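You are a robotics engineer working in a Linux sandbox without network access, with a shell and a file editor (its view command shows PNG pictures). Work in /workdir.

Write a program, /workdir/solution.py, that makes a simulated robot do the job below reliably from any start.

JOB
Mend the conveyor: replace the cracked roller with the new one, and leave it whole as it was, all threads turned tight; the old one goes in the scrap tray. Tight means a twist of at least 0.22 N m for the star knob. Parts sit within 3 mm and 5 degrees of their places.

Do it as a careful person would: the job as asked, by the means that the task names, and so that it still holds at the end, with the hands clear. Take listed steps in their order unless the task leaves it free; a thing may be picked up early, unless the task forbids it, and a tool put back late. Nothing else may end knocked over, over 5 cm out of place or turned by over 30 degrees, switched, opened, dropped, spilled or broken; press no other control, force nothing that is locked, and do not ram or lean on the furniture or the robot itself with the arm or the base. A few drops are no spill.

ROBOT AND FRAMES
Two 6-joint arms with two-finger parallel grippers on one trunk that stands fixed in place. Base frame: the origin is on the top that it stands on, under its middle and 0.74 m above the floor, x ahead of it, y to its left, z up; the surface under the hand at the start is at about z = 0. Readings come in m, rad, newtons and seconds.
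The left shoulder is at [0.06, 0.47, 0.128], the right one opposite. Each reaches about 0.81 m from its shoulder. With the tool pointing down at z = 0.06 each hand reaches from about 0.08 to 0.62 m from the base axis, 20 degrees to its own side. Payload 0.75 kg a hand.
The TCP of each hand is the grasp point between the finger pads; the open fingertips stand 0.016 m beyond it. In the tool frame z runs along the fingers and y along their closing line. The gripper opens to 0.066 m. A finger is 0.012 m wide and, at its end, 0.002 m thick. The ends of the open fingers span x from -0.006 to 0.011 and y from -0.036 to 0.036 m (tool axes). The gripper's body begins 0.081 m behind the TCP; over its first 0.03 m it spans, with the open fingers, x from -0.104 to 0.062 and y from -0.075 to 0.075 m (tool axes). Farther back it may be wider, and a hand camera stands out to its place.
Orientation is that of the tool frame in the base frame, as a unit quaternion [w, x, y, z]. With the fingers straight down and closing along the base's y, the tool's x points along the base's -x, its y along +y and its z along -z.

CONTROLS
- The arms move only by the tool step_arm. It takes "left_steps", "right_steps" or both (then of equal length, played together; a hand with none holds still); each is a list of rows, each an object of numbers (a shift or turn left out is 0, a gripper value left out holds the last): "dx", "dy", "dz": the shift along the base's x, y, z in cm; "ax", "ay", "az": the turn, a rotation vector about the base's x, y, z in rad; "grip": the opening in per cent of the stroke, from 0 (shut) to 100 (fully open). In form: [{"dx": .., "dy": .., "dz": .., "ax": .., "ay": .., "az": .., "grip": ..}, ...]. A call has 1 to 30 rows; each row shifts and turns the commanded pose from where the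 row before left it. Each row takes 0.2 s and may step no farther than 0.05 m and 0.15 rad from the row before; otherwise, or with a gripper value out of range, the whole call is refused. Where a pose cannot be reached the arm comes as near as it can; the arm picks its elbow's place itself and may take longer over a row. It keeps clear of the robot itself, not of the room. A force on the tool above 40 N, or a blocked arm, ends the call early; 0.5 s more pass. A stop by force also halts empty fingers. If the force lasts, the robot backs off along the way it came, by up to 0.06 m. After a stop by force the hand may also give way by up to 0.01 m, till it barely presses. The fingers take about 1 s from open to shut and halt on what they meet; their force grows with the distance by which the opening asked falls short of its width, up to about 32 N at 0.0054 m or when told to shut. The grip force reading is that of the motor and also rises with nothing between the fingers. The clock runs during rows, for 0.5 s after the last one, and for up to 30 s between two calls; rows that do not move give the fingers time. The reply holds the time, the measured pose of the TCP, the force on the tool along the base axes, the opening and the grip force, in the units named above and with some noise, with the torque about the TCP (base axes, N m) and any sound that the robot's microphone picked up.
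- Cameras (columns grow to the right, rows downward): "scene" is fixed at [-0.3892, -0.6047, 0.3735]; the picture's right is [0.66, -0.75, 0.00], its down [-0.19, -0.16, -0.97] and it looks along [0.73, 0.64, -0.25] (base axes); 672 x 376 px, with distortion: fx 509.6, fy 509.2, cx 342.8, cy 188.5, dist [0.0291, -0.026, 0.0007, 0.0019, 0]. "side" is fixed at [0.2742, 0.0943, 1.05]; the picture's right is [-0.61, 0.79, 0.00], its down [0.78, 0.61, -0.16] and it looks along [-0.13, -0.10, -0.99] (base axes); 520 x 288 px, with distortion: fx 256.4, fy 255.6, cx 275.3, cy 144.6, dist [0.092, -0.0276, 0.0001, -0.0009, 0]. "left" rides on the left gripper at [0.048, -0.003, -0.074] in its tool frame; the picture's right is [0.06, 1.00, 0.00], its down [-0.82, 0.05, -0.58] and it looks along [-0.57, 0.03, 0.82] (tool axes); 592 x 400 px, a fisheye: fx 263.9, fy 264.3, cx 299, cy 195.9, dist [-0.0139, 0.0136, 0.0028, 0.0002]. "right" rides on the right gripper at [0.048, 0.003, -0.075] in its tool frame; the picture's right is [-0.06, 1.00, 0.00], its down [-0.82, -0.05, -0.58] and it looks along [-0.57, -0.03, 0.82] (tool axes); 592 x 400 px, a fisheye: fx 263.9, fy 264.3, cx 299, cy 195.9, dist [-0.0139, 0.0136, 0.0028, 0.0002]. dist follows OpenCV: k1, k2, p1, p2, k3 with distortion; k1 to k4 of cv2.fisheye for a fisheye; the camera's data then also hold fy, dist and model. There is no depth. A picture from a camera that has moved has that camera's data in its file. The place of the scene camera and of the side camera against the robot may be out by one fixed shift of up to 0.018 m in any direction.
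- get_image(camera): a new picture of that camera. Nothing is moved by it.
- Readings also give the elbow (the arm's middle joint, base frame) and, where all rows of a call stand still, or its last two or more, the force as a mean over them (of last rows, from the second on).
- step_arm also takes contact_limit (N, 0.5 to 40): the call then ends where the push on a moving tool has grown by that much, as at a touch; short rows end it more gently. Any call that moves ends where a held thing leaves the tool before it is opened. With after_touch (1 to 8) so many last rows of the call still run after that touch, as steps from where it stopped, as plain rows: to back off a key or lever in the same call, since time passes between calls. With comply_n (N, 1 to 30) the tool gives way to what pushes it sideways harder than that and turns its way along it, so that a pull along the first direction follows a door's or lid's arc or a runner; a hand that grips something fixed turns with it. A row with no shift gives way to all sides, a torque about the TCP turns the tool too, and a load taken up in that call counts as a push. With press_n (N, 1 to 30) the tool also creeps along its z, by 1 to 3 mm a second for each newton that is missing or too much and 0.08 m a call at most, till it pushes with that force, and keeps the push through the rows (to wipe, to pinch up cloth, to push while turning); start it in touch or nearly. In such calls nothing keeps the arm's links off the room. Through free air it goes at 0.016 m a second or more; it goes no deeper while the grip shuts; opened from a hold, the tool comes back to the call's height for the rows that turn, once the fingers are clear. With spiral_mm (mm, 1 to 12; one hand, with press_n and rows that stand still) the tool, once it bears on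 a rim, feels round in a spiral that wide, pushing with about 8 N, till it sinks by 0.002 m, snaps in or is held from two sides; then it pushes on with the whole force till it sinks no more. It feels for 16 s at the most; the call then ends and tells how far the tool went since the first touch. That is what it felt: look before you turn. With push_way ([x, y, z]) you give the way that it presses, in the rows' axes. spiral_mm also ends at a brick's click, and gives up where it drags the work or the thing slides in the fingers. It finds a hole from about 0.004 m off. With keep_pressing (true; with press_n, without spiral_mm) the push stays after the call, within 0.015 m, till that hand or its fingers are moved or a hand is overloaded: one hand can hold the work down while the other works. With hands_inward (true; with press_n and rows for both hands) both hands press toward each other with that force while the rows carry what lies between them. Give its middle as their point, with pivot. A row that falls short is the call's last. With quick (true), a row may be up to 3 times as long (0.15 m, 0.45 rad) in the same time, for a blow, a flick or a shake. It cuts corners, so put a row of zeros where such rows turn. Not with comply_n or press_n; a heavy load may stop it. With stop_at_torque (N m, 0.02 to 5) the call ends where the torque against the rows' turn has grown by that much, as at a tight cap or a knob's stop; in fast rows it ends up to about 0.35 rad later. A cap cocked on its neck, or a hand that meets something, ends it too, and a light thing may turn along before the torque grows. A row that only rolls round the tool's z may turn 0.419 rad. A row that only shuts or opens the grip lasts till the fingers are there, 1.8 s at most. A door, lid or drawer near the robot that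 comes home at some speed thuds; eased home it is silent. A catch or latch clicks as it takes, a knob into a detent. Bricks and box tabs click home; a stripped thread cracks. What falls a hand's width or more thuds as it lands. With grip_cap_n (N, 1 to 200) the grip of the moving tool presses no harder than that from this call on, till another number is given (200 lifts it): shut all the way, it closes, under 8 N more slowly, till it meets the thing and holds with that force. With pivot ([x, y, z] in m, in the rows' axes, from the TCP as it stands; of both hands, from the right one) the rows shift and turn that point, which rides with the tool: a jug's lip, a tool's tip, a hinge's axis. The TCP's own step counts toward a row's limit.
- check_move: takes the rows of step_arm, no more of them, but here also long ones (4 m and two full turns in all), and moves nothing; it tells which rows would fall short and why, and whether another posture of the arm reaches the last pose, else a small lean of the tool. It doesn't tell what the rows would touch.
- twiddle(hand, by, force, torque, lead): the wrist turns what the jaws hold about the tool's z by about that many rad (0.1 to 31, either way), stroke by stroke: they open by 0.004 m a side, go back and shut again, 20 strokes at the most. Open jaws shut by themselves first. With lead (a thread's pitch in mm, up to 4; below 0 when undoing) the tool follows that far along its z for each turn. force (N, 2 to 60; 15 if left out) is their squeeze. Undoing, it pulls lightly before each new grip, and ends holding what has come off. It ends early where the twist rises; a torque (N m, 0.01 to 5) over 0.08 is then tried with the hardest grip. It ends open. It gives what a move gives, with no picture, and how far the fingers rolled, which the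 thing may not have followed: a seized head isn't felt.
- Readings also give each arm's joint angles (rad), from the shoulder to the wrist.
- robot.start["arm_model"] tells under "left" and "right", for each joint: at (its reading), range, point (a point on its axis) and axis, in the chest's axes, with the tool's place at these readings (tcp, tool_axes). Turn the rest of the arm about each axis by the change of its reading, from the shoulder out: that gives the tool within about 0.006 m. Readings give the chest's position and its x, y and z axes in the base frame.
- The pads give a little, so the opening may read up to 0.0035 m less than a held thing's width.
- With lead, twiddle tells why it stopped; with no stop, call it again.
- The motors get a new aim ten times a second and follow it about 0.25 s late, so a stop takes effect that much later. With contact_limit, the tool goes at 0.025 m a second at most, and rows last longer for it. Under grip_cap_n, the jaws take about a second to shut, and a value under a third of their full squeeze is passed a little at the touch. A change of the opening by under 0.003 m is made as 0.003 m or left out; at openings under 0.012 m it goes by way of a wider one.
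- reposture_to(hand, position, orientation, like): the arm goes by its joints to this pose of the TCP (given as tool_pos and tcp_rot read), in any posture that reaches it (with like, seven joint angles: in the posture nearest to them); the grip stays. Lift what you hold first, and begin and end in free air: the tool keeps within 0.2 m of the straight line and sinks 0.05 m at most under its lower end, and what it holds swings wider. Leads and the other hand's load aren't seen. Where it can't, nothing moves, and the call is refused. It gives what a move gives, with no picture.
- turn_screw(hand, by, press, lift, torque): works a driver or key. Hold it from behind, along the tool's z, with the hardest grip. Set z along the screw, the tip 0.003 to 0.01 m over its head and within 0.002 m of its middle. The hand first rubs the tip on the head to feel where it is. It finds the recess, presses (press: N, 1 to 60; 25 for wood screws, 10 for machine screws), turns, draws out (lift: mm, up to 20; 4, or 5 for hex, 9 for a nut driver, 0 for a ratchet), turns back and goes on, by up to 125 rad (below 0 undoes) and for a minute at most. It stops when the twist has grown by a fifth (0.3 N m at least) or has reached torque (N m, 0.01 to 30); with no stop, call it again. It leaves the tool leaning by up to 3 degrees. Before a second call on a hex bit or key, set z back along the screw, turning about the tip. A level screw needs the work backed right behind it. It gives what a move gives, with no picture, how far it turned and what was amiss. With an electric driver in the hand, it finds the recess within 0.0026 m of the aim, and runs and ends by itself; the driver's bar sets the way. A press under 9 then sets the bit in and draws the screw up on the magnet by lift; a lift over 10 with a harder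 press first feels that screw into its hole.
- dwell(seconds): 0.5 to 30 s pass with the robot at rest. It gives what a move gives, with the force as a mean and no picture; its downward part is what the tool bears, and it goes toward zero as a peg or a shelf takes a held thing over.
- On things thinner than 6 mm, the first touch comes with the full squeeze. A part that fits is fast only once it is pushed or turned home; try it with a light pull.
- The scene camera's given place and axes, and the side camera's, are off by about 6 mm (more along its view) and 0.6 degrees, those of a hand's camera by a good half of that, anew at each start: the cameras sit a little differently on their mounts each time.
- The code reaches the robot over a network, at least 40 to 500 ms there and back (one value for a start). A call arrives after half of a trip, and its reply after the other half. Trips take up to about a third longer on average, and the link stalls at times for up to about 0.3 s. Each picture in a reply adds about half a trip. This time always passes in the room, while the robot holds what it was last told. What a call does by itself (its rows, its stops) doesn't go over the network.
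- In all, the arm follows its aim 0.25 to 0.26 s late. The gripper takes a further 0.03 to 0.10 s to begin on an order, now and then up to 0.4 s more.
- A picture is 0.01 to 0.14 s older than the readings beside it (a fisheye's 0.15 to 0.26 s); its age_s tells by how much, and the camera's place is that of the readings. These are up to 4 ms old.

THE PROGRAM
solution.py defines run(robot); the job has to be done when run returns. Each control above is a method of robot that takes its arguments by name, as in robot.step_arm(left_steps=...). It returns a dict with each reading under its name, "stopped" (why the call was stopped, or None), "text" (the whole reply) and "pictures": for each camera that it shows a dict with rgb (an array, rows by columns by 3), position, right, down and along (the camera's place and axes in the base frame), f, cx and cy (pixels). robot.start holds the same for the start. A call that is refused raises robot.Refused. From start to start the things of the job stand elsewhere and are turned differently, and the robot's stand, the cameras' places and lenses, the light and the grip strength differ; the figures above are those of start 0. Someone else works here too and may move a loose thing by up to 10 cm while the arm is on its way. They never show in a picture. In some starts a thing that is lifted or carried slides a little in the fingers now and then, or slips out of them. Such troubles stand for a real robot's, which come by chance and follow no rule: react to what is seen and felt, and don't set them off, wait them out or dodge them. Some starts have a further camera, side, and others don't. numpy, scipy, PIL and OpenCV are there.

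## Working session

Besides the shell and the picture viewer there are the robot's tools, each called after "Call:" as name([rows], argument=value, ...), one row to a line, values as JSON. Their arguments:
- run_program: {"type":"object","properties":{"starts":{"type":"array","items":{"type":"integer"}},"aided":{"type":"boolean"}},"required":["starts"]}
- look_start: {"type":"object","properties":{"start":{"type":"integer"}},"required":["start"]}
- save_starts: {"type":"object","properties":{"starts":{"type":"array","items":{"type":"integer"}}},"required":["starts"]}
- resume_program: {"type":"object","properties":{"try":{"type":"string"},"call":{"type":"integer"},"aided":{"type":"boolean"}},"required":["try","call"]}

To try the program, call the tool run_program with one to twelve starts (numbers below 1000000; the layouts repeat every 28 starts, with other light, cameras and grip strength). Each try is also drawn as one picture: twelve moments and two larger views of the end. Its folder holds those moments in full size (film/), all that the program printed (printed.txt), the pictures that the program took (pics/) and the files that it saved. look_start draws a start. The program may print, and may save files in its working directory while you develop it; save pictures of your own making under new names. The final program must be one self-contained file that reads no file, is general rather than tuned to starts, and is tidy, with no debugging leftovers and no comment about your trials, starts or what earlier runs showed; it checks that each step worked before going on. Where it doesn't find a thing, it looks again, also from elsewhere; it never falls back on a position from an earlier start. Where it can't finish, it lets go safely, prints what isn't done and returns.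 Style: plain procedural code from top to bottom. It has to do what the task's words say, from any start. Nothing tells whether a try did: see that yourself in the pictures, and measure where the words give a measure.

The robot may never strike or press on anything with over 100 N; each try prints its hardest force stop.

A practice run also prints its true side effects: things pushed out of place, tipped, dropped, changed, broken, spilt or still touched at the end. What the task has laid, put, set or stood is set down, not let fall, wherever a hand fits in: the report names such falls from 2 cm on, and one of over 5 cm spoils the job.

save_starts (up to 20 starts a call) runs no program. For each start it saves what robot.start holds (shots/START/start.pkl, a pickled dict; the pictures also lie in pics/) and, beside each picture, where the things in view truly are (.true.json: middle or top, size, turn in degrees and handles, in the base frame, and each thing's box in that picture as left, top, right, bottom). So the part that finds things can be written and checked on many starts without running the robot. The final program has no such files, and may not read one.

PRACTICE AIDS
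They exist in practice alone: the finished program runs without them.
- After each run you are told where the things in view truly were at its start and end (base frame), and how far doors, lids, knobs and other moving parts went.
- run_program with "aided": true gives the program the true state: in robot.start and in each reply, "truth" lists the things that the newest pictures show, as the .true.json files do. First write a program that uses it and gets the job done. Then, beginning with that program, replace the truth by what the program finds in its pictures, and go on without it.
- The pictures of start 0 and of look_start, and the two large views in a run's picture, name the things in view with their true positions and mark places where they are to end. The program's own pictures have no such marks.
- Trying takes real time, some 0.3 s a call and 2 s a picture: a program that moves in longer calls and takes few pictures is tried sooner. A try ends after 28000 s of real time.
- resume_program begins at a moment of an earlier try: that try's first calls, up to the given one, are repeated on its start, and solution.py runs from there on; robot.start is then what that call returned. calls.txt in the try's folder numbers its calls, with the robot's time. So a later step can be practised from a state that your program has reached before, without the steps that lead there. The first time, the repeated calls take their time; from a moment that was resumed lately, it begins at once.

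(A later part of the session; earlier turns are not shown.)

```bash
cd /workdir && sed -n 481,980p src/p4.py
```

```text
def measure_held(arm, pic, thing):
    """Sees how the thing lies in the fingers."""
    T, best = inv(arm.mount) @ thing.in_hand, (None, 0, 0)
    middle, others = put(inv(arm.mount), [.003, 0, .01]), moved(inv(pic['frame']), obstacles(thing))
    if thing.kind == 'guide':
        T = slid_to_hole(pic, T)
    for reaches in ((8, 4, 2, 2), (24, 12, 6, 3, 2)):
        spread = np.array(thing.shifts) * (reaches[0] / 8) ** .5
        best = max(best, fit(pic, T, thing.solids, others, spread, middle, reaches), key=lambda f: f[1] * f[2])
        if best[2] > .8:
            break
    note('held', thing.name, best[1], round(best[2], 2), mm(apart(thing.in_hand, arm.mount @ (T if best[0] is None else best[0]))[:3]), deg(apart(thing.in_hand, arm.mount @ (T if best[0] is None else best[0]))[3:]), pic.get('hole', ''), 'is', mm((arm.mount @ (T if best[0] is None else best[0]))[:3, 3]))  # DEV
    if best[1] >= 15 and best[2] > .35:
        T = arm.mount @ best[0]
        # A knob's turn about its own axis does not matter.
        thing.in_hand = T @ level([0, 0, 0], heading(inv(T) @ thing.in_hand) * (thing.kind == 'knob'))


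def plan_hold(arm, thing):
    """Chooses how to hold the thing where it lies; gives the tool's pose."""
    ways = [(S, H, a + b + .1 * sum(length(apart(thing.pose @ S @ H, T)) < .15 for T in thing.missed))
            for S, a in thing.turns for H, b in thing.holds]
    goal = thing.place if thing.state == 'seated' else thing.seat
    if thing.kind == 'guide' and goal is not None:
        # A guide fits one way round only, so the hold has to suit where it goes as well.
        ways = [(S, H, cost + strain(arm, goal @ H)) for S, H, cost in ways]
    S, H, _ = ways[choose(arm, [(thing.pose @ S @ H, cost) for S, H, cost in ways], thing.opening, thing)]
    thing.in_hand = inv(H)
    return thing.pose @ S @ H


def draw_clear(arm, guide):
    """Slides a guide to where the fingers get round it, with their shut tips pressed on its flat leg."""
    def merit(shift):
        way = [frame(s * shift) @ guide.pose for s in (.3, .6, 1)]
        room = room_for([way[-1] @ H for H, _ in guide.holds], hand_points(guide.opening), obstacles(guide)).max()
        return min(room, .015) + 4 * min(room_for(way, surface_points(guide), obstacles(guide)).min(), .002) \
            - .05 * length(shift)

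    shift = max([d * turn([0, 0, a])[0] for d in (.03, .05, .08, .11) for a in np.arange(24) * np.pi / 12], key=merit)
    jaws(arm, 0)
    flat = guide.pose @ ENDWISE[guide.kind == 'fallen guide']
    touches = [flat @ frame([x, -.017, .004], turn([lean, 0, 0])) @ down([0, 0, .017], a)
               for x in (-.05, -.015, .015, .05) for lean in (0, .2, .35) for a in np.arange(4) * np.pi / 2]
    costs = 20 * np.maximum(.003 - room_for([frame(shift) @ T for T in touches], hand_points(0), obstacles(guide)), 0) \
        + [.1 * length(T[:2, 3] - guide.pose[:2, 3]) + .02 * length(T[:2, 2]) for T in touches]
    T = touches[choose(arm, list(zip(touches, costs)), 0, guide)]
    travel(arm, raised(T, .07))
    settle(arm, raised(T, .01), .002)
    lower(arm, T, .004)
    rows = rows_to(arm, arm.aim + joints_for(arm, frame(shift + .01 * unit(shift)) @ pose(arm)) - arm.q, .005)
    play(arm, [row(np.zeros(6))] * 3 + rows, press_n=6, push_way=[0, 0, -1])
    note('drawn', mm(shift), mm(pose(arm)[:3, 3] - T[:3, 3]), arm.force)  # DEV
    guide.pose = frame(apart(T, pose(arm))[:3] * [1, 1, 0]) @ guide.pose
    lift(arm, .06)


def reach_over(arm, thing):
    """Brings the hand, opened for the thing, just over it and sees exactly where it is now."""
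    for _ in range(6):
        use(arm)
        if thing.state == 'lost':
            search(arm, thing)
        elif thing.state == 'seated':
            jaws(arm, thing.opening)
            travel(arm, backed(plan_hold(arm, thing), .045))
            located_picture(arm)
            return
        elif thing.kind == 'leaning guide':
            jaws(arm, thing.opening)
            travel(arm, backed(plan_hold(arm, thing), .07))
            locate_hand(arm, picture(arm), least=100)
            thing.state = 'lost'
            return
        else:
            jaws(arm, OPEN)
            travel(arm, backed(plan_hold(arm, thing), .085))
            if not look_at(arm, thing):
                continue
            T = plan_hold(arm, thing)
            if thing.colour == BLUE and room_for([T], hand_points(thing.opening), obstacles(thing))[0] < -.002:
                draw_clear(arm, thing)
                continue
            jaws(arm, thing.opening)
            travel(arm, backed(T, .045))
            if look_at(arm, thing):
                return
    raise Trouble(f'the {thing.name} is not seen clearly')


def close_round(arm, thing, T):
    """Brings the open fingers down round the thing, to this pose, and grips it."""
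    if length(apart(pose(arm), T)[:3]) > .015:
        settle(arm, backed(T, .027), .0015, 3)
        move(arm, T, .008, free=.003, contact_limit=25)
    settle(arm, T, .0013, 3, free=.006)
    settle(arm, T, .004, 2, free=.006)
    if length(apart(pose(arm), T)[:3]) > .005:
        raise Trouble(f'the fingers do not get round the {thing.name}')
    # The jaws centre the thing and square it; what is left of the miss stays in the hold.
    x, _, z, _, pitch, _ = apart(np.eye(4), inv(pose(arm)) @ T)
    jaws(arm, max(0, thing.gaps[0] - .004))
    if not holds(arm, thing):
        raise Trouble(f'the {thing.name} is not in the fingers')
    return frame([x, 0, z], turn([0, pitch, 0]))


def lift(arm, height):
    move(arm, raised(pose(arm), height), .008, free=.003)
    check_hold(arm)


def grasp(arm, thing):
    """Takes a thing from its seat or from wherever it lies. A hold that fails is shunned the next time."""
    reach_over(arm, thing)
    T = plan_hold(arm, thing)
    thing.missed.append(T)
    thing.in_hand = close_round(arm, thing, T) @ thing.in_hand
    note('grasped', thing.name, mm(arm.gap), job.reply[arm.name + '_grasp_force'])  # DEV
    thing.state, thing.missed = 'held', []
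    lift(arm, thing.clear)
    if thing.kind == 'fallen knob':
        thing.in_hand = thing.in_hand @ FALLEN
    if thing.kind in RIGHTING:
        vars(thing).update(RIGHTING[thing.kind])
        lay_aside(arm, thing)
        raise Trouble(f'the {thing.name} had to be righted first')


def lower(arm, T, beyond):
    """Steps down to a pose, and that far beyond it, until the load bears. Gives the height left above the pose."""
    aim, unloaded = pose(arm)[2, 3] - T[2, 3], np.inf
    while True:
        aim -= .004
        stopped = move(arm, raised(T, aim), .005, free=.0022)
        check_hold(arm)
        left, unloaded = pose(arm)[2, 3] - T[2, 3], min(unloaded, arm.force[2])
        note('  lower', mm(aim), mm(apart(T, pose(arm))[:3]), arm.force)  # DEV
        if stopped or aim < -beyond or left - aim > .007 or (left - aim > .002 and arm.force[2] > unloaded + 6):
            return left


def let_go(arm, thing, state, at):
    thing.state, thing.pose = state, at
    play(arm, relax_rows(arm) + [grip_row(thing.opening)])
    move(arm, backed(pose(arm), .045), .012, free=.006)


def aim_load(arm, thing, target):
    """The pose to give the held thing at a target, among those that come to the same."""
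    ways = [(target @ S @ inv(thing.in_hand), cost) for S, cost in thing.turns]
    return target @ thing.turns[choose(arm, ways, thing.opening, thing)][0]


def set_down(arm, thing, target):
    """Lowers the held thing until it rests, and lets go. Keeps it and tells so if it comes to rest too high."""
    T = target @ inv(thing.in_hand)
    move(arm, raised(T, .016), .008, free=.006, contact_limit=20)
    left = lower(arm, T, .02)
    note('laid', thing.name, mm(left))  # DEV
    if left > (.035 if thing.kind == 'leaning guide' else .012):
        lift(arm, .03)
        return False
    at = pose(arm) @ thing.in_hand
    at = level(np.r_[at[:2, 3], target[2, 3]], heading(at))
    let_go(arm, thing, 'lost' if thing.kind in RIGHTING else 'loose', at)
    return True


def choose_place(arm, thing, reserved):
    """Finds a bare place on the table for a part, easy to reach and with room round it; tells whether there is one."""
    solids = obstacles(thing) + moved(job.conveyor, LEAFLET) + [s for t in reserved for s in moved(t.place, t.solids)]
    local, reach = put(inv(job.conveyor), FLOOR)[..., :2], length(GRID - arm.shoulder[:2])
    free = job.bare & (abs(local) < BENCH - [.03, .05]).all(-1) & (abs(local) > [.085, .125]).any(-1)
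    for height in (.003, ROLLER_RADIUS):
        free &= clearance(FLOOR + [0, 0, height], solids) > .001
    free = cv2.distanceTransform(free.astype(np.uint8), cv2.DIST_L2, 5) * CELL
    cells = np.argwhere((free > .01) & (reach > .2) & (reach < .55))
    at = FLOOR[tuple(cells.T)]
    above = np.min([clearance(at + [0, 0, z], solids) - r for z, r in ((.12, .04), (.17, .09), (.27, .09))], 0)
    cost = .02 * length(at - thing.seat[:3, 3]) + .2 * np.maximum(abs(reach[tuple(cells.T)] - .38) - .12, 0) \
        + .15 * np.maximum(.18 - clearance(at + [0, 0, .2], ROBOT[:2]), 0)
    best = -1, 0, None
    for yaw in np.radians([0, 30, -30, 60, -60, 90, -90]) if thing.colour == BLUE else (0,):
        start = level([0, 0, thing.rest], heading(thing.seat) + yaw)
        offsets = np.unique(np.round(put(start, footprint(thing))[:, :2] / CELL).astype(int), axis=0)
        index = np.clip(cells[:, None] + offsets, 0, np.array(free.shape) - 1)
        room = np.minimum(free[index[..., 0], index[..., 1]].min(1), above)
        merit = np.minimum(room, .028) - cost - .002 * abs(yaw) - (room < .008)
        if len(merit) and merit.max() > best[0]:
            best = merit.max(), room[merit.argmax()], frame(at[merit.argmax()]) @ start
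    thing.place = best[2]
    if thing.place is not None: note('place', thing.name, mm(thing.place[:2, 3]), deg(heading(thing.place)), 'room', mm(best[1]), 'merit', mm(best[0]))  # DEV
    return thing.place is not None


def reserve_place(arm, thing):
    reserved = [t for t in job.things if t.place is not None and t.state == 'seated' and t is not thing]
    if not (choose_place(arm, thing, reserved) or choose_place(arm, thing, [])):
        raise Trouble(f'there is no room to lay the {thing.name}')


def place_is_bare(arm, thing):
    """Looks past the held thing whether anything has come to its place."""
    pic = picture(arm)
    measure_held(arm, pic, thing)
    taken = cv2.erode(coloured_cells(pic, in_the_way(pic))[0].astype(np.uint8), np.ones((5, 5))) > 0
    job.bare &= ~taken
    known = room_for([thing.place], surface_points(thing), solids_of('loose'))[0]
    return known > .005 and (clearance(FLOOR[taken] + [0, 0, .01], moved(thing.place, thing.solids)) > .02).all()


def lay_aside(arm, thing):
    """Lays the held thing at its place on the table, or at another if that will not do."""
    for _ in range(4):
        if thing.place is None:
            reserve_place(arm, thing)
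        target = aim_load(arm, thing, thing.place)
        if travel(arm, raised(target, .055) @ inv(thing.in_hand)) and place_is_bare(arm, thing) \
                and set_down(arm, thing, target):
            return
        note('PLACE TAKEN')  # DEV
        job.bare &= length(GRID - thing.place[:2, 3]) > .02
        thing.place = None
    raise Trouble(f'no bare place is found for the {thing.name}')


def bring_home(arm, thing, target):
    """Lowers the held thing onto or into its seat; where it stays too high, feels round for the hole or notch."""
    travel(arm, raised(target, thing.clear + .02) @ inv(thing.in_hand))
    measure_held(arm, located_picture(arm), thing)
    for _ in range(4):
        settle(arm, raised(target, thing.clear + .004) @ inv(thing.in_hand), .002, 3)
        measure_held(arm, located_picture(arm), thing)
        T = target @ inv(thing.in_hand)
        settle(arm, raised(T, thing.clear), .0007, free=.006)
        left = lower(arm, T, .003)
        note('home', thing.name, mm(left), mm(apart(target, pose(arm) @ thing.in_hand)[:3]))  # DEV
        if HOME < left < thing.rim + HOME:
            play(arm, [row(np.zeros(6))] * 3, press_n=5, spiral_mm=3)
            check_hold(arm)
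            T[:2, 3] = pose(arm)[:2, 3]
            left = lower(arm, T, .003)
            note('home FELT', thing.name, mm(left), mm(apart(target, pose(arm) @ thing.in_hand)[:3]))  # DEV
        if left < HOME:
            return
        lift(arm, thing.clear + .004 - left)
    raise Trouble(f'the {thing.name} does not go into its seat')


def sits_home(arm, thing):
    """Looks whether a part that was let go sits in its seat."""
    jaws(arm, OPEN)
    T, quality = measure(located_picture(arm, thing), thing, thing.seat, .003, .005)
    off = apart(thing.seat, T)
    note('check', thing.name, round(quality, 2), mm(off[:3]), deg(off[3:]))  # DEV
    return quality > .5 and length(off[:2]) < .003 and abs(off[2]) < .0035 \
        and (thing.kind == 'knob' or length(off[4:]) < .04)


# ---------------------------------------------------------------- the knobs

HALF_STROKE, THREAD_LENGTH = 2.8, .0062


def along_guide(arm, p):
    """Of the two tool poses here whose camera looks along the guide, the one wound back farther."""
    poses = [down(p, heading(job.conveyor) + a) for a in (-np.pi / 2, np.pi / 2)]
    rolls = [joints_for(arm, T)[5] * arm.roll_sense for T in poses]
    return poses[np.argmin([r if abs(r) < ROLL_RANGE - .2 else 9 for r in rolls])]


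def reach_knob(arm, knob):
    use(arm)
    jaws(arm, OPEN)
    travel(arm, along_guide(arm, put(knob.seat, [0, 0, KNOB_HEIGHT + .05])))


def regrip(arm, knob, angle):
    """Opens, rolls the wrist to this angle, centres the fingers on the knob's head and grips it."""
    if play(arm, relax_rows(arm) + [grip_row(knob.opening)] + relax_rows(arm, .003) + roll_rows(arm, angle)):
        raise Trouble(f'the fingers catch beside the {knob.name}')
    close_round(arm, knob, down(put(knob.pose, [0, 0, KNOB_GRIP]), heading(pose(arm)) + np.pi))


def turn_knob(arm, knob, to, step=.41, **options):
    """Rolls the wrist to this angle with the knob, and keeps count of its height on the thread."""
    before = roll(arm)
    stopped = play(arm, roll_rows(arm, to, step), **options)
    knob.rise = min(knob.rise - (roll(arm) - before) * THREAD_PITCH / (2 * np.pi), THREAD_LENGTH)
    knob.pose = raised(knob.seat, max(knob.rise, 0))
    note('turned', round(roll(arm) - before, 2), 'rise', mm(knob.rise), mm(put(inv(knob.seat), pose(arm)[:3, 3])), 'gap', mm(arm.gap), 'twist', round(arm.twist, 2), 'lag', mm((arm.aim - arm.q)[5] * arm.roll_sense), arm.force)  # DEV
    return stopped


def comes_off(arm, knob):
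    """Pulls lightly at the gripped knob, and lifts it off if it is free."""
    start = pose(arm)
    for pull in (.005, .011):
        move(arm, raised(start, pull), free=0)
        note('pull', mm(pull), mm(pose(arm)[2, 3] - start[2, 3]), arm.force)  # DEV
        if pose(arm)[2, 3] < start[2, 3] + pull / 2 or not holds(arm, knob):
            return False
    knob.state, knob.in_hand = 'held', inv(start) @ down(put(knob.pose, [0, 0, KNOB_GRIP]), heading(start) + np.pi) \
        @ inv(knob.holds[0][0])
    lift(arm, knob.clear - .008)
    return True


def unscrew(arm, knob):
    reach_knob(arm, knob)
    located_picture(arm)
    for _ in range(14):
        regrip(arm, knob, HALF_STROKE)
        turn_knob(arm, knob, -HALF_STROKE)
        if knob.rise > THREAD_LENGTH - .001 and comes_off(arm, knob):
            return
    raise Trouble(f'the {knob.name} does not come off')


def start_thread(arm, knob):
    """Sets the held knob on its stud and turns it until a light pull shows that the thread has taken."""
    start = raised(knob.seat, THREAD_LENGTH)
    for _ in range(4):
        T = along_guide(arm, put(start, [0, 0, KNOB_GRIP]))
        bring_home(arm, knob, level(start[:3, 3], heading(T @ knob.in_hand)))
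        knob.state, knob.rise = 'seated', THREAD_LENGTH
        turn_knob(arm, knob, HALF_STROKE, .2, stop_at_torque=.2)
        if not comes_off(arm, knob):
            return
    raise Trouble(f'the thread of the {knob.name} does not take')


def tighten(arm, knob):
    """Turns on in small steps. Tells whether the knob bore the full twist twice running."""
    firm = 0
    for n in range(20):
        turn_knob(arm, knob, arm.aim[5] * arm.roll_sense + (.015 if firm else .05))
        firm = firm + 1 if arm.twist > KNOB_TWIST else 0
        if firm == 2 or (n > 5 and arm.twist < .1):
            break
    return firm == 2


def screw_down(arm, knob):
    """Runs the knob down its thread, slowly near the end, and tightens it."""
    for _ in range(14):
        regrip(arm, knob, -HALF_STROKE)
        if turn_knob(arm, knob, HALF_STROKE, .41 if knob.rise > .002 else .15, stop_at_torque=.15):
            if roll(arm) > HALF_STROKE - .6:
                regrip(arm, knob, 0.)
            if tighten(arm, knob):
                play(arm, relax_rows(arm) + [grip_row(knob.opening)])
                return lift(arm, .045)
    raise Trouble(f'the {knob.name} does not get tight')


# ---------------------------------------------------------------- the steps of the job

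def take_off(thing):
    arm = job.fitter
    if thing.state == 'lost':
        search(arm, thing)
    if thing.state == 'seated' or thing.kind == 'leaning guide':
        (unscrew if thing.kind == 'knob' else grasp)(arm, thing)
        lay_aside(arm, thing)


def lies_in_tray(arm, roller):
    inside = abs(put(inv(job.tray.pose), FLOOR)[..., :2]) < [.085, .045]
    area = table_view(picture(arm), .03)[0][inside.all(-1), roller.sought].sum() * CELL ** 2
    note('in tray', round(area * 1e4, 1))  # DEV
    return area > .0005


def scrap(roller):
    arm, tray = nearer_arm(job.tray.pose), job.tray
    grasp(arm, roller)
    for _ in range(5):
        # The tray is first seen from aside, where the roller does not hide it.
        away = unit(job.conveyor[:2, 3] - tray.pose[:2, 3])
        views = [(down(np.r_[tray.pose[:2, 3] + .15 * away, .19], np.arctan2(away[1], away[0]) + a), 0)
                 for a in (-1.5, 1.5)]
        travel(arm, views[choose(arm, views, arm.gap, roller)][0])
        if not look_at(arm, tray):
            continue
        inside = raised(tray.pose, TRAY_FLOOR + ROLLER_RADIUS)
        travel(arm, raised(aim_load(arm, roller, inside), .065) @ inv(roller.in_hand))
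        measure_held(arm, picture(arm), roller)
        if look_at(arm, tray) and set_down(
                arm, roller, aim_load(arm, roller, raised(tray.pose, TRAY_FLOOR + ROLLER_RADIUS))):
            if lies_in_tray(arm, roller):
                return
            roller.state = 'lost'
            break
    raise Trouble(f'the {roller.name} is not in the {tray.name}')


def put_in(thing):
    arm = job.fitter if thing.colour == BLUE else nearer_arm(thing.pose, thing.seat)
    grasp(arm, thing)
    bring_home(arm, thing, aim_load(arm, thing, thing.seat))
    let_go(arm, thing, 'seated', thing.seat)
    if not sits_home(arm, thing):
        thing.state = 'lost'
        raise Trouble(f'the {thing.name} does not sit right')


def put_on(knob):
    arm = job.fitter
    if knob.state == 'seated':
        reach_knob(arm, knob)
        located_picture(arm, knob)
    else:
        grasp(arm, knob)
        start_thread(arm, knob)
    screw_down(arm, knob)
    reach_knob(arm, knob)
    if not sits_home(arm, knob) and knob.rise > .0015:
        take_off(knob)
        raise Trouble(f'the {knob.name} was tight before it was down')


def free_hand(arm):
    """Lays aside what the hand holds or, failing that, sets it down right here; then opens and draws back."""
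    thing = held_thing()
    if thing:
        try:
            lift(arm, .03)
            return lay_aside(arm, thing)
        except Trouble:
            if thing.state == 'held':
                lower(arm, raised(pose(arm), thing.rest - (pose(arm) @ thing.in_hand)[2, 3]), .01)
                thing.state, thing.pose = 'lost', pose(arm) @ thing.in_hand
    play(arm, relax_rows(arm) + [grip_row(min(OPEN, arm.gap + .012))])
    move(arm, backed(pose(arm), .05), .012, free=.006)


def persist(step, thing):
    """Does a step, and begins it anew after a trouble."""
    for attempt in range(8):
        try:
            note('=====', step.__name__, thing.name)  # DEV
            if attempt:
                free_hand(job.active)
            return step(thing)
        except Trouble as trouble:
            note('TROUBLE', trouble)  # DEV
            if attempt == 7:
                raise


def plan_job():
    """Finds all the things and gives the steps of the job."""
    slot, pics = survey()
    ends = (('near', -1), ('far', 1))
    knobs = [add_thing(f'{end} knob', 'knob', job.conveyor @ knob_seat(side), rise=0.) for end, side in ends]
    guides = [add_thing(f'{end} guide', 'guide', job.conveyor @ guide_seat(side)) for end, side in ends]
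    for y in set(SLOTS) - {slot}:
        add_thing('roller', 'roller', job.conveyor @ roller_seat(y))
    # The cracked roller only goes in the tray, so it may also be held aslant.
    old = add_thing('cracked roller', 'roller', job.conveyor @ roller_seat(slot), sought=BROWN, holds=[
        (frame([x, 0, 0], turn([0, b, 0])) @ down([0, 0, .008]), 2 * abs(x) + .1 * abs(b))
        for x in (0, -.02, .02) for b in np.radians([0, 12, -12, 24, -24, 34, -34])])
    new, job.tray = add_thing('new roller', 'roller', sought=YELLOW), add_thing('scrap tray', 'tray')
    new.seat = old.seat
    spot(pics, add_thing('cradle', 'cradle'))
    for thing in (new, job.tray):
        if not spot(pics, thing):
            search(job.active, thing)
    job.fitter = nearer_arm(*[knob.seat for knob in knobs])
    for thing in guides + knobs:
        reserve_place(job.fitter, thing)
    return [(take_off, thing) for thing in knobs + guides] + [(scrap, old), (put_in, new)] \
        + [(put_in, guide) for guide in guides[::-1]] + [(put_on, knob) for knob in knobs[::-1]]


def run(robot):
    set_up(robot)
    job.conveyor, job.things, job.active = None, [], job.arms['right']
    steps = None
    try:
        steps = plan_job()
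        while steps:
            persist(*steps[0])
            steps.pop(0)
        print('The conveyor is mended.')
    except (Trouble, robot.Refused) as trouble:
        print(f'Given up: {trouble}. Not done:',
              ', '.join(f'{step.__name__} {thing.name}'.replace('_', ' ') for step, thing in steps or []) or 'all')
    try:
        if steps:
            free_hand(job.active)
        park(job.active)
    except (Trouble, robot.Refused) as trouble:
        print(f'The hand could not be cleared: {trouble}.')
```

```bash
cd /workdir && cat src/devlib.py build.sh ed.py tt.sh off.py t34.py t24.py src/x5.py; ls
```

```text
# ---- development only
import pickle as _pk, glob as _glob, os as _os, time as _time
from PIL import Image as _Im
RESUME=None
_out=[]
def note(*a):
    if not _out: _out.append(open('o.txt','w'))
    print(len(getattr(job.robot,'calls',[])),round(job.reply['time'],1),*a,file=_out[0],flush=True)
def mm(v): return np.round(np.array(v)*1000,1).tolist()
def deg(v): return np.round(np.degrees(v),1).tolist()
_kept=[]
def keep(arm,pic):
    assert len(_kept)<110,'too many pictures'
    _kept.append(dict(call=len(job.robot.calls),file=job.robot.calls[-1][3][arm.name],hand=arm.name,frame=pic['frame'],mount=arm.mount,gap=arm.gap,read=arm.read,q=arm.q))
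    pic['kept']=_kept[-1]
class _Rec:
    def __init__(s,robot):
        s.robot=robot;s.Refused=robot.Refused;s.calls=[];s.old=[];s.start=robot.start;s.t0=_time.time();s.truth=[]
        if RESUME:
            d=_pk.load(open(f'/workdir/runs/{RESUME[0]}/rec.pkl','rb'));s.start=d['start'];s.old=d['calls'][:RESUME[1]]
    def __getattr__(s,name):
        def call(**kw):
            k=len(s.calls)
            if k<len(s.old):
                n,okw,r,files=s.old[k];assert n==name,(k,n,name)
                s.calls.append((n,okw,r,files))
                if isinstance(r,str): raise s.Refused(r)
                r=dict(r);r['pictures']={c:dict(p,rgb=np.array(_Im.open(files[c]).convert('RGB'))) for c,p in r.get('pictures',{}).items()}
                s.truth=r.get('truth',s.truth)
                return r
            try: r=getattr(s.robot,name)(**kw)
            except s.Refused as e:
                s.calls.append((name,kw,str(e),{}));raise
            files={c:_os.path.abspath(max(_glob.glob(f'pics/*_{c}.png'),key=lambda f:int(f[5:].split('_')[0]))) for c in r.get('pictures',{})}
            s.calls.append((name,kw,dict(r,pictures={c:{a:b for a,b in p.items() if a!='rgb'} for c,p in r.get('pictures',{}).items()}),files))
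            s.truth=r.get('truth',s.truth)
            if 'sound' in r.get('text','') or 'heard' in r.get('text',''): note('SOUND',[l for l in r['text'].split('\n') if 'sound' in l or 'heard' in l])
            return r
        return call
_run=run
def run(robot):
    r=_Rec(robot)
    try: _run(r)
    finally:
        _pk.dump(dict(start=r.start,calls=r.calls,kept=_kept),open('rec.pkl','wb'))
        print('real',round(_time.time()-r.t0),'cpu',round(_time.process_time()),'pics',sum(len(c[3]) for c in r.calls))
#!/bin/bash
# build.sh last.py [try call]
cd /workdir/src
cat p1.py p2.py p3.py $1 devlib.py > ../solution.py
if [ -n "$2" ]; then sed -i "s/^RESUME=None/RESUME=('$2',$3)/" ../solution.py; fi
python3 -m py_compile ../solution.py
def sub(f,a,b,n=1):
    f='/workdir/src/'+f+'.py'
    s=open(f).read(); assert s.count(a)>=1,(f,a); assert n==0 or s.count(a)==1,('many',a); open(f,'w').write(s.replace(a,b))
def swap(f,first,nxt,text):
    """replace from the line that starts with `first` up to the one that starts with `nxt`"""
    f='/workdir/src/'+f+'.py'
    s=open(f).read();i=s.index('\n'+first)+1;j=s.index('\n'+nxt,i)+1
    open(f,'w').write(s[:i]+text.strip('\n')+'\n\n\n'+s[j:])
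#!/bin/bash
for r in runs/$1_*; do echo == $r; awk '$1>36' $r/o.txt | grep -E "TROUBLE|FAILED|FELT|PLACE|SHORT|REFUSED|SOUND| spot .* (0\.[5-9][0-9]*|1.0) \[|in seat|STOP.*(force on|blocked|left the)" | cut -c1-150 | head -${2:-14}; done
"""offline access to the pictures that a run kept"""
import pickle,dev,numpy as np
from PIL import Image
for _f in ('p1','p2','p3','p4'): exec(open(f'/workdir/src/{_f}.py').read())
def mm(v): return np.round(np.array(v)*1000,1).tolist()
def deg(v): return np.round(np.degrees(v),1).tolist()
def rec(run): return pickle.load(open(f'/workdir/runs/{run}/rec.pkl','rb'))
def kpic(d,k):
    K=d['kept'][k];r=d['calls'][K['call']-1][2]
    pic=prepare(dict(r['pictures'][K['hand']],rgb=np.array(Image.open(K['file']).convert('RGB'))),K['mount'],K['gap'])
    pic['frame']=K['frame'];pic['read']=K['read'];pic['K']=K;pic['truth']=r.get('truth');return pic
def draw(pic,s=1):
    im=pic['rgb'].copy();m=pic['sight']==0;im[m]=im[m]//2+np.array([0,40,0],np.uint8)
    im=cv2.resize(im,None,fx=s,fy=s,interpolation=cv2.INTER_CUBIC)
    D=pic.get('debug')
    if D:
        for a,g in zip(D['uv'],D['met']): cv2.circle(im,tuple(np.round((a+.5)*s-.5).astype(int)),1,(0,255,0) if g else (255,0,0),-1)
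    return im
def at_call(d,c): return kpic(d,[i for i,K in enumerate(d['kept']) if K['call']==c][0])
exec(open('off.py').read())
d=rec('036_start171');ims=[]
for c in (19,36,56):
  pic=at_call(d,c)
  for reaches in (NARROW,WIDE):
    T=level([.0334,-.2615,.016],np.radians(18.5))
    if c==19: pic['frame']=frame(pic['read'][:3,3]+[0,-.0015,-.0013],turn(np.radians([-.8,-2.5,5.5]))@pic['read'][:3,:3])@pic['K']['mount']
    F,n,sh=fit_in_room(pic,T,ROLLER,[],[.008,.008,.012,.03,.03,.1],reaches=reaches)
    D=pic['debug'];print(c,n,round(sh,2),mm(F[:3,3]),np.round(D['r'],1).tolist())
  u,v=D['uv'].mean(0).round().astype(int)
  ims.append(draw(pic,6)[6*(v-50):6*(v+50),6*(u-50):6*(u+50)])
  print(pic['rgb'][v,u-16:u+17].tolist())
Image.fromarray(np.hstack([i for i in ims if i.shape[:2]==(600,600)])).save('v/m.png')
exec(open('off.py').read())
import sys
ims=[]
for a in sys.argv[1:]:
    run,c=a.split(':');d=rec(run)
    im=at_call(d,int(c))['rgb'].copy();cv2.putText(im,a,(5,390),0,.6,(255,255,0));ims.append(im)
while len(ims)%3: ims.append(ims[0]*0)
Image.fromarray(np.vstack([np.hstack(ims[i:i+3]) for i in range(0,len(ims),3)])).save('v/m.png')
# fault injection: drop knobs tilted so that they tip over
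_set_down=set_down;_dropped=[]
def set_down(arm,thing,target):
    if thing.kind=='knob' and thing.name not in _dropped:
        _dropped.append(thing.name)
        rs=np.random.RandomState(int(abs(job.conveyor[:2,3].sum())*1e6)%100000+len(_dropped))
        a=rs.uniform(0,6.28)
        T=raised(turned(.55*np.array([np.cos(a),np.sin(a),0]),target[:3,3])@target,.018)@inv(thing.in_hand)
        move(arm,T,.008);note('INJECT drop',deg(a))
        jaws(arm,.06);check_hold(arm)
    return _set_down(arm,thing,target)
_plan_job=plan_job
def plan_job():
    s=_plan_job()
    def again(t):
        grasp(job.fitter,t);measure_held(job.fitter,picture(job.fitter),t);lay_aside(job.fitter,t)
    return s[:2]+[(again,s[0][1]),(again,s[1][1])]
T011.pkl
__pycache__
build.sh
core0.py
dev.py
e.py
e1.py
e10.py
e11.py
e12.py
e2.py
e3.py
e4.py
e5.py
e6.py
e7.py
e8.py
e9.py
ed.py
explib.py
fits.pkl
kin0.py
mont.py
mot0.py
mounts.pkl
off.py
old
pics
runs
sh.py
shots
solution.py
src
start0
t1.py
t10.py
t11.py
t12.py
t13.py
t14.py
t15.py
t16.py
t17.py
t18.py
t19.py
t2.py
t20.py
t21.py
t22.py
t23.py
t24.py
t25.py
t26.py
t27.py
t28.py
t29.py
t3.py
t30.py
t31.py
t32.py
t33.py
t34.py
t4.py
t5.py
t6.py
t7.py
t8.py
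t9.py
tab.py
tab2.py
tr.py
track.pkl
tt.sh
v
wrap.py
```

```bash
cd /workdir && grep -n "spot\|TROUBLE" runs/036_start171/o.txt | head -40; echo; sed -n '/near knob/,$p' runs/036_start172/o.txt | grep -n "" | tail -120 | cut -c1-220
```

```text
11:19 29.7 spot cradle cradle 0.53 0.78 [178.7, -312.1, 9.1] 0.3
12:19 29.7 spot new roller roller 0.9 0.48 [33.4, -261.5, 10.3] 18.5
13:19 29.7 spot new roller roller 0.63 0.41 [431.6, -133.9, 21.8] 59.9
14:19 29.7 spot new roller roller 0.61 0.38 [418.6, -131.9, 13.2] 57.9
15:19 29.7 spot new roller roller 0.59 0.38 [414.0, -125.5, 11.1] 57.7
16:19 29.7 spot new roller roller 0.5 0.11 [417.5, -183.8, 16.8] 51.1
17:19 29.7 spot new roller roller 0.47 0.38 [358.4, -271.4, 14.5] 76.7
18:19 29.7 spot new roller roller 0.45 0.36 [73.8, -246.0, 12.0] 18.6
19:19 29.7 spot new roller roller 0.44 0.5 [378.6, -280.5, 13.1] 77.6
21:26 48.8 spot new roller roller 0.62 0.43 [429.1, -133.3, 23.5] 60.2
22:26 48.8 spot new roller roller 0.62 0.38 [418.9, -131.8, 11.3] 58.1
23:26 48.8 spot new roller roller 0.58 0.37 [413.5, -126.0, 10.1] 58.1
24:26 48.8 spot new roller roller 0.48 0.43 [359.2, -271.2, 12.9] 77.5
25:26 48.8 spot new roller roller 0.45 0.47 [376.2, -281.6, 14.3] 77.7
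26:26 48.8 spot new roller roller 0.42 0.35 [379.2, -284.1, 14.2] 70.3
27:26 48.8 spot new roller roller 0.34 0.29 [592.9, -155.3, 18.2] 147.5
28:26 48.8 spot new roller roller 0.34 0.08 [392.9, -157.3, 15.7] 47.5
31:36 65.2 spot new roller roller 0.88 0.47 [35.2, -261.3, 10.8] 18.7
32:36 65.2 spot new roller roller 0.52 0.05 [404.6, -200.6, 19.5] 51.0
33:36 65.2 spot new roller roller 0.45 0.27 [0.5, -277.2, 7.5] 19.5
34:36 65.2 spot new roller roller 0.43 0.32 [76.9, -249.1, 10.0] 18.5
35:36 65.2 spot new roller roller 0.37 0.44 [346.9, -344.7, 17.1] 123.0
36:36 65.2 spot new roller roller 0.37 0.49 [363.0, -288.7, 18.0] 124.1
37:36 65.2 spot new roller roller 0.26 0.29 [387.7, -227.6, 16.9] 53.3
40:47 83.2 spot new roller roller 0.62 0.27 [420.1, -162.6, 14.8] 59.9
41:47 83.2 spot new roller roller 0.6 0.27 [414.8, -155.3, 13.7] 58.9
42:47 83.2 spot new roller roller 0.57 0.32 [591.5, -264.4, 9.6] 129.8
43:47 83.2 spot new roller roller 0.56 0.24 [405.9, -148.6, 13.4] 58.5
44:47 83.2 spot new roller roller 0.52 0.3 [361.8, -284.5, 18.7] 81.6
45:47 83.2 spot new roller roller 0.44 0.33 [590.8, -213.6, 14.5] 131.1
46:47 83.2 spot new roller roller 0.35 0.01 [36.7, -277.4, 15.8] 7.4
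47:47 83.2 spot new roller roller 0.34 0.22 [394.3, -190.2, 13.1] 59.7
50:56 99.1 spot new roller roller 0.71 0.41 [28.5, -254.3, 8.6] 18.0
51:56 99.1 spot new roller roller 0.55 0.13 [398.0, -180.9, 14.8] 50.0
52:56 99.1 spot new roller roller 0.51 0.59 [356.8, -305.3, 11.6] 76.6
53:56 99.1 spot scrap tray tray 0.93 0.97 [236.0, 189.7, -4.6] 111.2
199:251 501.4 TROUBLE the right hand was stopped on its way
204:258 510.3 spot new roller roller 0.33 0.34 [382.0, -251.6, 11.7] 79.5
205:258 510.3 spot new roller roller 0.29 0.26 [394.7, -221.6, 22.9] 78.8
206:258 510.3 spot new roller roller 0.24 0.1 [352.4, -309.3, 11.1] 12.6

307:411 693.4 grasped near knob 30.5 31.4
308:412 695.0 choose 2 of 5 cost 0.012 room 31.6 stretch 254.7 lean [32.9, -23.2]
309:413 695.9 travel right cost 1.5 [[244.3, -385.5, 90.0], [250.2, -311.9, 96.7]]
310:416 701.3 held near knob 44 0.9 [-1.0, 0.0, 0.4] [0.4, 0.0, -0.4]  is [-25.3, 0.0, 35.0]
311:418 705.3   lower 11.3 [-0.5, -0.3, 10.6] [-1.1 -1.4  0.8]
312:419 706.5   lower 7.3 [-0.6, -0.4, 7.5] [-0.7 -0.7  1.6]
313:420 707.8   lower 3.3 [0.4, -0.6, 2.5] [-0.3  1.   2.5]
314:421 708.8   lower -0.7 [0.7, -0.4, 2.3] [-3.  -1.4 11.2]
315:421 708.8 laid near knob 2.3
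316:423 711.9 TROUBLE the near knob had to be righted first
317:423 711.9 ===== put_on near knob
318:426 715.9 choose 1 of 5 cost 0.009 room 48.7 stretch 278.7 lean [0.0, 0.0]
319:427 716.8 travel right cost 0.0 [[195.2, -275.0, 110.2], [257.0, -316.7, 131.0]]
320:429 719.9 look near knob 0.85 [-8.9, 3.8, -0.1] [-0.1, 0.0, 3.6] False
321:429 719.9 choose 1 of 5 cost 0.008 room 38.6 stretch 274.4 lean [0.0, 0.0]
322:431 722.1 travel right cost 0.0 [[259.6, -315.6, 131.9], [248.1, -312.8, 91.0]]
323:433 723.5 look near knob 0.84 [0.4, 2.4, -2.8] [-0.0, 0.5, 72.1] False
324:433 723.5 choose 0 of 5 cost 0.007 room 38.7 stretch 274.8 lean [0.0, 0.0]
325:434 725.7   settle [0.7, 1.0, -0.4] [-0.1, -0.0, -0.3] 1
326:435 727.6   settle [0.1, -0.1, -0.3] [0.1, -0.0, 0.3] 0
327:435 727.6   settle [0.1, -0.1, -0.3] [0.1, -0.0, 0.3] 0
328:436 728.7 grasped near knob 30.8 33.3
329:438 731.1 travel right cost 0.3 [[247.7, -310.1, 120.0], [103.9, -25.3, 145.5]]
330:439 732.6 STOP stopped in row 4 (right hand): the held thing left the tool; the commanded pose is now the measured one [ 0.3 -0.7 -2.8] 0.01
331:440 733.4 TROUBLE the near knob has left the fingers
332:440 733.4 ===== put_on near knob
333:443 737.9 choose 4 of 9 cost 0.018 room 102.5 stretch 346.5 lean [0.0, 0.0]
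334:444 738.8 travel right cost 0.0 [[247.8, -310.7, 172.5], [248.3, -310.0, 170.0]]
335:446 744.0 locate right 238 0.9 [-0.2, 3.8, 8.7] [-0.6, -1.4, -2.1] at [70.1, -278.3, 177.2] roll 0.6
336:446 744.0 spot near knob knob 0.57 0.33 [192.9, -298.1, 0.1] 12.0
337:446 744.0 spot near knob knob 0.08 0.09 [275.0, -155.7, 2.7] 48.6
338:446 744.0 spot near knob knob 0.07 0.05 [476.1, -196.2, -5.0] 54.0
339:446 744.0 spot near knob knob 0.05 0.02 [217.8, -142.0, -1.6] 38.5
340:446 744.0 spot near knob fallen knob 0.53 0.41 [187.0, -301.8, -0.3] -8.9
341:446 744.0 spot near knob fallen knob 0.09 0 [280.0, -136.0, 0.0] -100.0
342:446 744.0 spot near knob fallen knob 0.06 0 [216.0, -132.0, 0.0] 100.0
343:446 744.0 choose 4 of 9 cost 0.015 room 97.5 stretch 339.9 lean [0.0, 0.0]
344:447 749.7 travel right cost 0.0 [[250.1, -301.6, 176.9], [248.3, -310.0, 170.0]]
345:449 754.0 locate right 434 0.8 [-0.4, 2.0, -0.1] [1.5, -1.6, -1.6] at [66.7, -286.4, 163.3] roll -1.5
346:449 754.0 spot near knob knob 0.4 0.02 [194.6, -309.1, 0.5] 53.5
347:449 754.0 spot near knob knob 0.19 0.08 [272.4, -149.9, 4.8] 42.1
348:449 754.0 spot near knob knob 0.13 0 [176.0, -408.0, 0.0] 0.0
349:449 754.0 spot near knob knob 0.12 0 [268.0, -112.0, 0.0] 0.0
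350:449 754.0 spot near knob fallen knob 0.39 0.67 [185.3, -299.7, 9.9] -177.3
351:449 754.0 choose 1 of 4 cost 0.472 room -9.8 stretch 182.1 lean [27.4, 1.3]
352:450 758.9 travel right cost 1.5 [[247.1, -310.8, 240.0], [130.8, -302.3, 240.0]]
353:454 765.2 locate right 252 0.85 [-13.1, 5.1, 1.3] [3.1, 0.5, -0.3] at [-62.6, -275.5, 100.5] roll -1.3
354:454 765.2 look near knob 0.69 [-5.5, 1.5, -0.4] [-0.1, 0.1, -5.5] True
355:454 765.2 choose 1 of 4 cost 0.283 room -5.2 stretch 194.7 lean [27.4, -1.3]
356:456 768.0 travel right cost 1.5 [[118.7, -301.5, 240.0], [144.5, -296.4, 240.0]]
357:460 773.2 look near knob 0.67 [-0.4, -0.4, 1.6] [0.0, -0.1, -1.2] False
358:460 773.2 choose 2 of 4 cost 0.232 room -3.6 stretch 191.2 lean [34.6, -2.4]
359:464 785.5   settle [-0.0, 0.1, 0.6] [0.3, 0.2, 0.2] 2
360:465 787.3 STOP stopped in row 4 (right hand): the force on the tool changed by as much as was asked; the commanded pose now l [-2.7 -3.5  3.4] 0.06
361:467 789.2 STOP stopped in row 2 (right hand): the force on the tool passed its limit at 50 N (the readings are from after the [-3.5 -4.8  4.4] 0.06
362:468 790.5 TROUBLE the right hand has met something
363:468 790.5 ===== put_on near knob
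364:471 794.6 choose 3 of 4 cost 0.228 room -3.8 stretch 197.0 lean [27.4, -1.9]
365:472 795.4 travel right cost 3.9 [[126.7, -298.5, 240.0], [125.0, -294.7, 240.0]]
366:476 802.3 look near knob 0.86 [-2.5, -0.9, 0.5] [-0.2, 0.6, 2.1] False
367:476 802.3 choose 3 of 4 cost 0.414 room -8.5 stretch 192.4 lean [27.5, -0.9]
368:478 804.7 travel right cost 1.5 [[126.1, -295.4, 240.0], [141.6, -298.3, 240.0]]
369:482 809.8 look near knob 0.77 [0.4, 0.6, 0.7] [-0.2, 0.7, -0.2] False
370:482 809.8 choose 3 of 4 cost 0.378 room -7.6 stretch 193.5 lean [27.5, -1.0]
371:483 811.8   settle [0.1, -0.8, -0.2] [0.3, 0.1, -0.0] 1
372:484 813.7 STOP stopped in row 5 (right hand): the force on the tool passed its limit at 57 N (the readings are from after the [-3.4 -5.1  9.6] -0.09
373:486 816.1 STOP stopped in row 2 (right hand): the force on the tool passed its limit at 56 N (the readings are from after the [0.3 2.7 2.1] -0.07
374:487 817.0 TROUBLE the right hand has met something
375:487 817.0 ===== put_on near knob
376:490 821.1 choose 1 of 4 cost 0.383 room -7.4 stretch 193.5 lean [27.5, -1.0]
377:491 821.9 travel right cost 5.7 [[134.0, -299.4, 240.0], [122.8, -296.9, 240.0]]
378:495 835.9 locate right 140 1.0 [-13.8, 4.8, 0.5] [3.5, 0.3, -0.4] at [-59.7, -273.5, 101.9] roll -1.2
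379:495 835.9 look near knob 0.75 [1.6, 0.0, 0.3] [-0.0, 0.2, -0.0] True
380:495 835.9 choose 1 of 4 cost 0.359 room -7.1 stretch 194.7 lean [27.5, -1.0]
381:497 838.5 travel right cost 1.5 [[121.1, -298.2, 240.0], [143.5, -297.5, 240.0]]
382:501 843.6 look near knob 0.65 [-0.0, 0.4, 0.1] [0.0, 0.0, -1.3] False
383:501 843.6 choose 1 of 4 cost 0.254 room -4.5 stretch 197.4 lean [27.4, -1.7]
384:502 845.7   settle [-1.2, -0.6, 0.1] [0.1, 0.1, 0.3] 1
385:503 847.8 STOP stopped in row 5 (right hand): the force on the tool changed by as much as was asked; the commanded pose now l [-1.9 -1.9  3.5] -0.01
386:506 850.6 STOP stopped in row 2 (right hand): the force on the tool passed its limit at 54 N (the readings are from after the [-1.6 -4.1  4.4] 0.0
387:507 851.4 TROUBLE the right hand has met something
388:507 851.4 ===== put_on near knob
389:510 855.5 choose 0 of 4 cost 0.255 room -4.5 stretch 191.2 lean [34.6, -2.1]
390:511 856.4 travel right cost 4.3 [[140.1, -300.8, 240.0], [112.8, -294.5, 240.0]]
391:515 864.1 locate right 123 0.98 [-15.9, 5.3, -2.2] [3.5, 0.8, -0.3] at [-69.6, -266.7, 86.7] roll -1.0
392:515 864.1 look near knob 0.8 [-0.4, 0.5, 1.0] [-0.1, 0.4, 1.4] True
393:515 864.1 choose 0 of 4 cost 0.336 room -6.5 stretch 188.8 lean [34.7, -1.2]
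394:517 866.8 travel right cost 9.7 [[110.5, -292.5, 240.0], [136.5, -296.4, 240.0]]
395:521 877.0 look near knob 0.72 [0.1, 0.2, -0.8] [-0.1, 0.0, -0.7] False
396:521 877.0 choose 0 of 4 cost 0.277 room -5.1 stretch 190.3 lean [34.6, -1.6]
397:522 879.1   settle [-0.1, -0.6, 0.9] [0.2, -0.2, 0.0] 1
398:526 884.2 STOP stopped in row 2 (right hand): the force on the tool passed its limit at 42 N (the readings are from after the [-2.2 -4.   2.9] 0.08
399:527 885.0 TROUBLE the right hand has met something
400:527 885.0 ===== put_on near knob
401:528 886.1 STOP stopped in row 2 (right hand): the force on the tool passed its limit at 46 N (the readings are from after the [-0.3  1.4 -0.1] 0.0
402:531 889.8 choose 1 of 4 cost 0.377 room -5.0 stretch 197.0 lean [27.4, -1.3]
403:532 890.8 travel right cost 6.4 [[132.6, -298.4, 240.0], [124.1, -295.2, 240.0]]
404:536 899.4 locate right 101 1.0 [-14.3, 4.9, -0.1] [3.7, 0.3, -0.4] at [-53.9, -269.7, 98.2] roll -1.2
405:536 899.4 look near knob 0.72 [-0.1, -0.4, -0.5] [-0.0, 0.1, -0.4] True
406:536 899.4 choose 1 of 4 cost 0.366 room -4.8 stretch 197.7 lean [27.4, -1.5]
407:538 902.0 travel right cost 1.5 [[126.3, -295.5, 240.0], [143.2, -296.2, 240.0]]
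408:542 907.2 look near knob 0.66 [0.2, -0.1, 0.4] [-0.0, -0.1, -0.7] False
409:542 907.2 choose 2 of 4 cost 0.335 room -3.7 stretch 192.9 lean [34.6, -2.3]
410:545 918.3   settle [-0.8, 0.6, -0.9] [0.3, -0.1, 0.4] 2
411:546 920.5 STOP stopped in row 4 (right hand): the force on the tool passed its limit at 46 N (the readings are from after the [-2.1 -4.2  4.1] 0.02
412:548 922.8 STOP stopped in row 3 (right hand): the force on the tool passed its limit at 65 N (the readings are from after the [-3.1 -4.2  6.6] -0.09
413:549 923.6 TROUBLE the right hand has met something
414:549 923.6 ===== put_on near knob
415:552 928.0 choose 3 of 4 cost 0.328 room -3.8 stretch 199.0 lean [27.4, -1.8]
416:553 928.9 travel right cost 4.7 [[127.6, -298.2, 240.0], [124.2, -294.6, 240.0]]
417:557 937.2 look near knob 0.86 [-2.6, -0.5, 0.6] [-0.2, 0.5, 2.2] False
418:557 937.2 choose 3 of 4 cost 0.511 room -8.4 stretch 194.6 lean [27.5, -0.7]
419:559 939.6 travel right cost 1.5 [[122.7, -296.5, 240.0], [140.7, -297.7, 240.0]]
420:563 944.6 look near knob 0.83 [-0.1, -0.2, 0.6] [-0.0, 0.6, -0.4] False
421:563 944.6 choose 3 of 4 cost 0.493 room -8.0 stretch 195.3 lean [27.5, -0.9]
422:564 946.5   settle [-0.5, -0.8, 0.9] [0.2, -0.1, -0.1] 1
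423:565 948.4 STOP stopped in row 5 (right hand): the force on the tool passed its limit at 47 N (the readings are from after the [-1.9 -4.3  5.5] 0.01
424:567 950.9 STOP stopped in row 2 (right hand): the force on the tool passed its limit at 46 N (the readings are from after the [-2.6 -2.9  3.4] 0.04
425:568 952.3 TROUBLE the right hand has met something
426:571 956.2 travel right cost 1.4 [[136.2, -299.4, 225.0], [340.0, -380.0, 270.0]]
```

```bash
cd /workdir && python3 t24.py 036_start172:446 036_start172:449 036_start172:454 036_start172:460 036_start172:476 036_start172:482; ls runs/036_start172 runs/036_start172/film
```

```text
runs/036_start172:
calls.txt
film
film.png
o.txt
pics
printed.txt
rec.pkl
solution.py

runs/036_start172/film:
00_0s.png
01_58s.png
02_84s.png
03_126s.png
04_160s.png
05_230s.png
06_294s.png
07_409s.png
08_507s.png
09_701s.png
10_822s.png
11_962s.png
```

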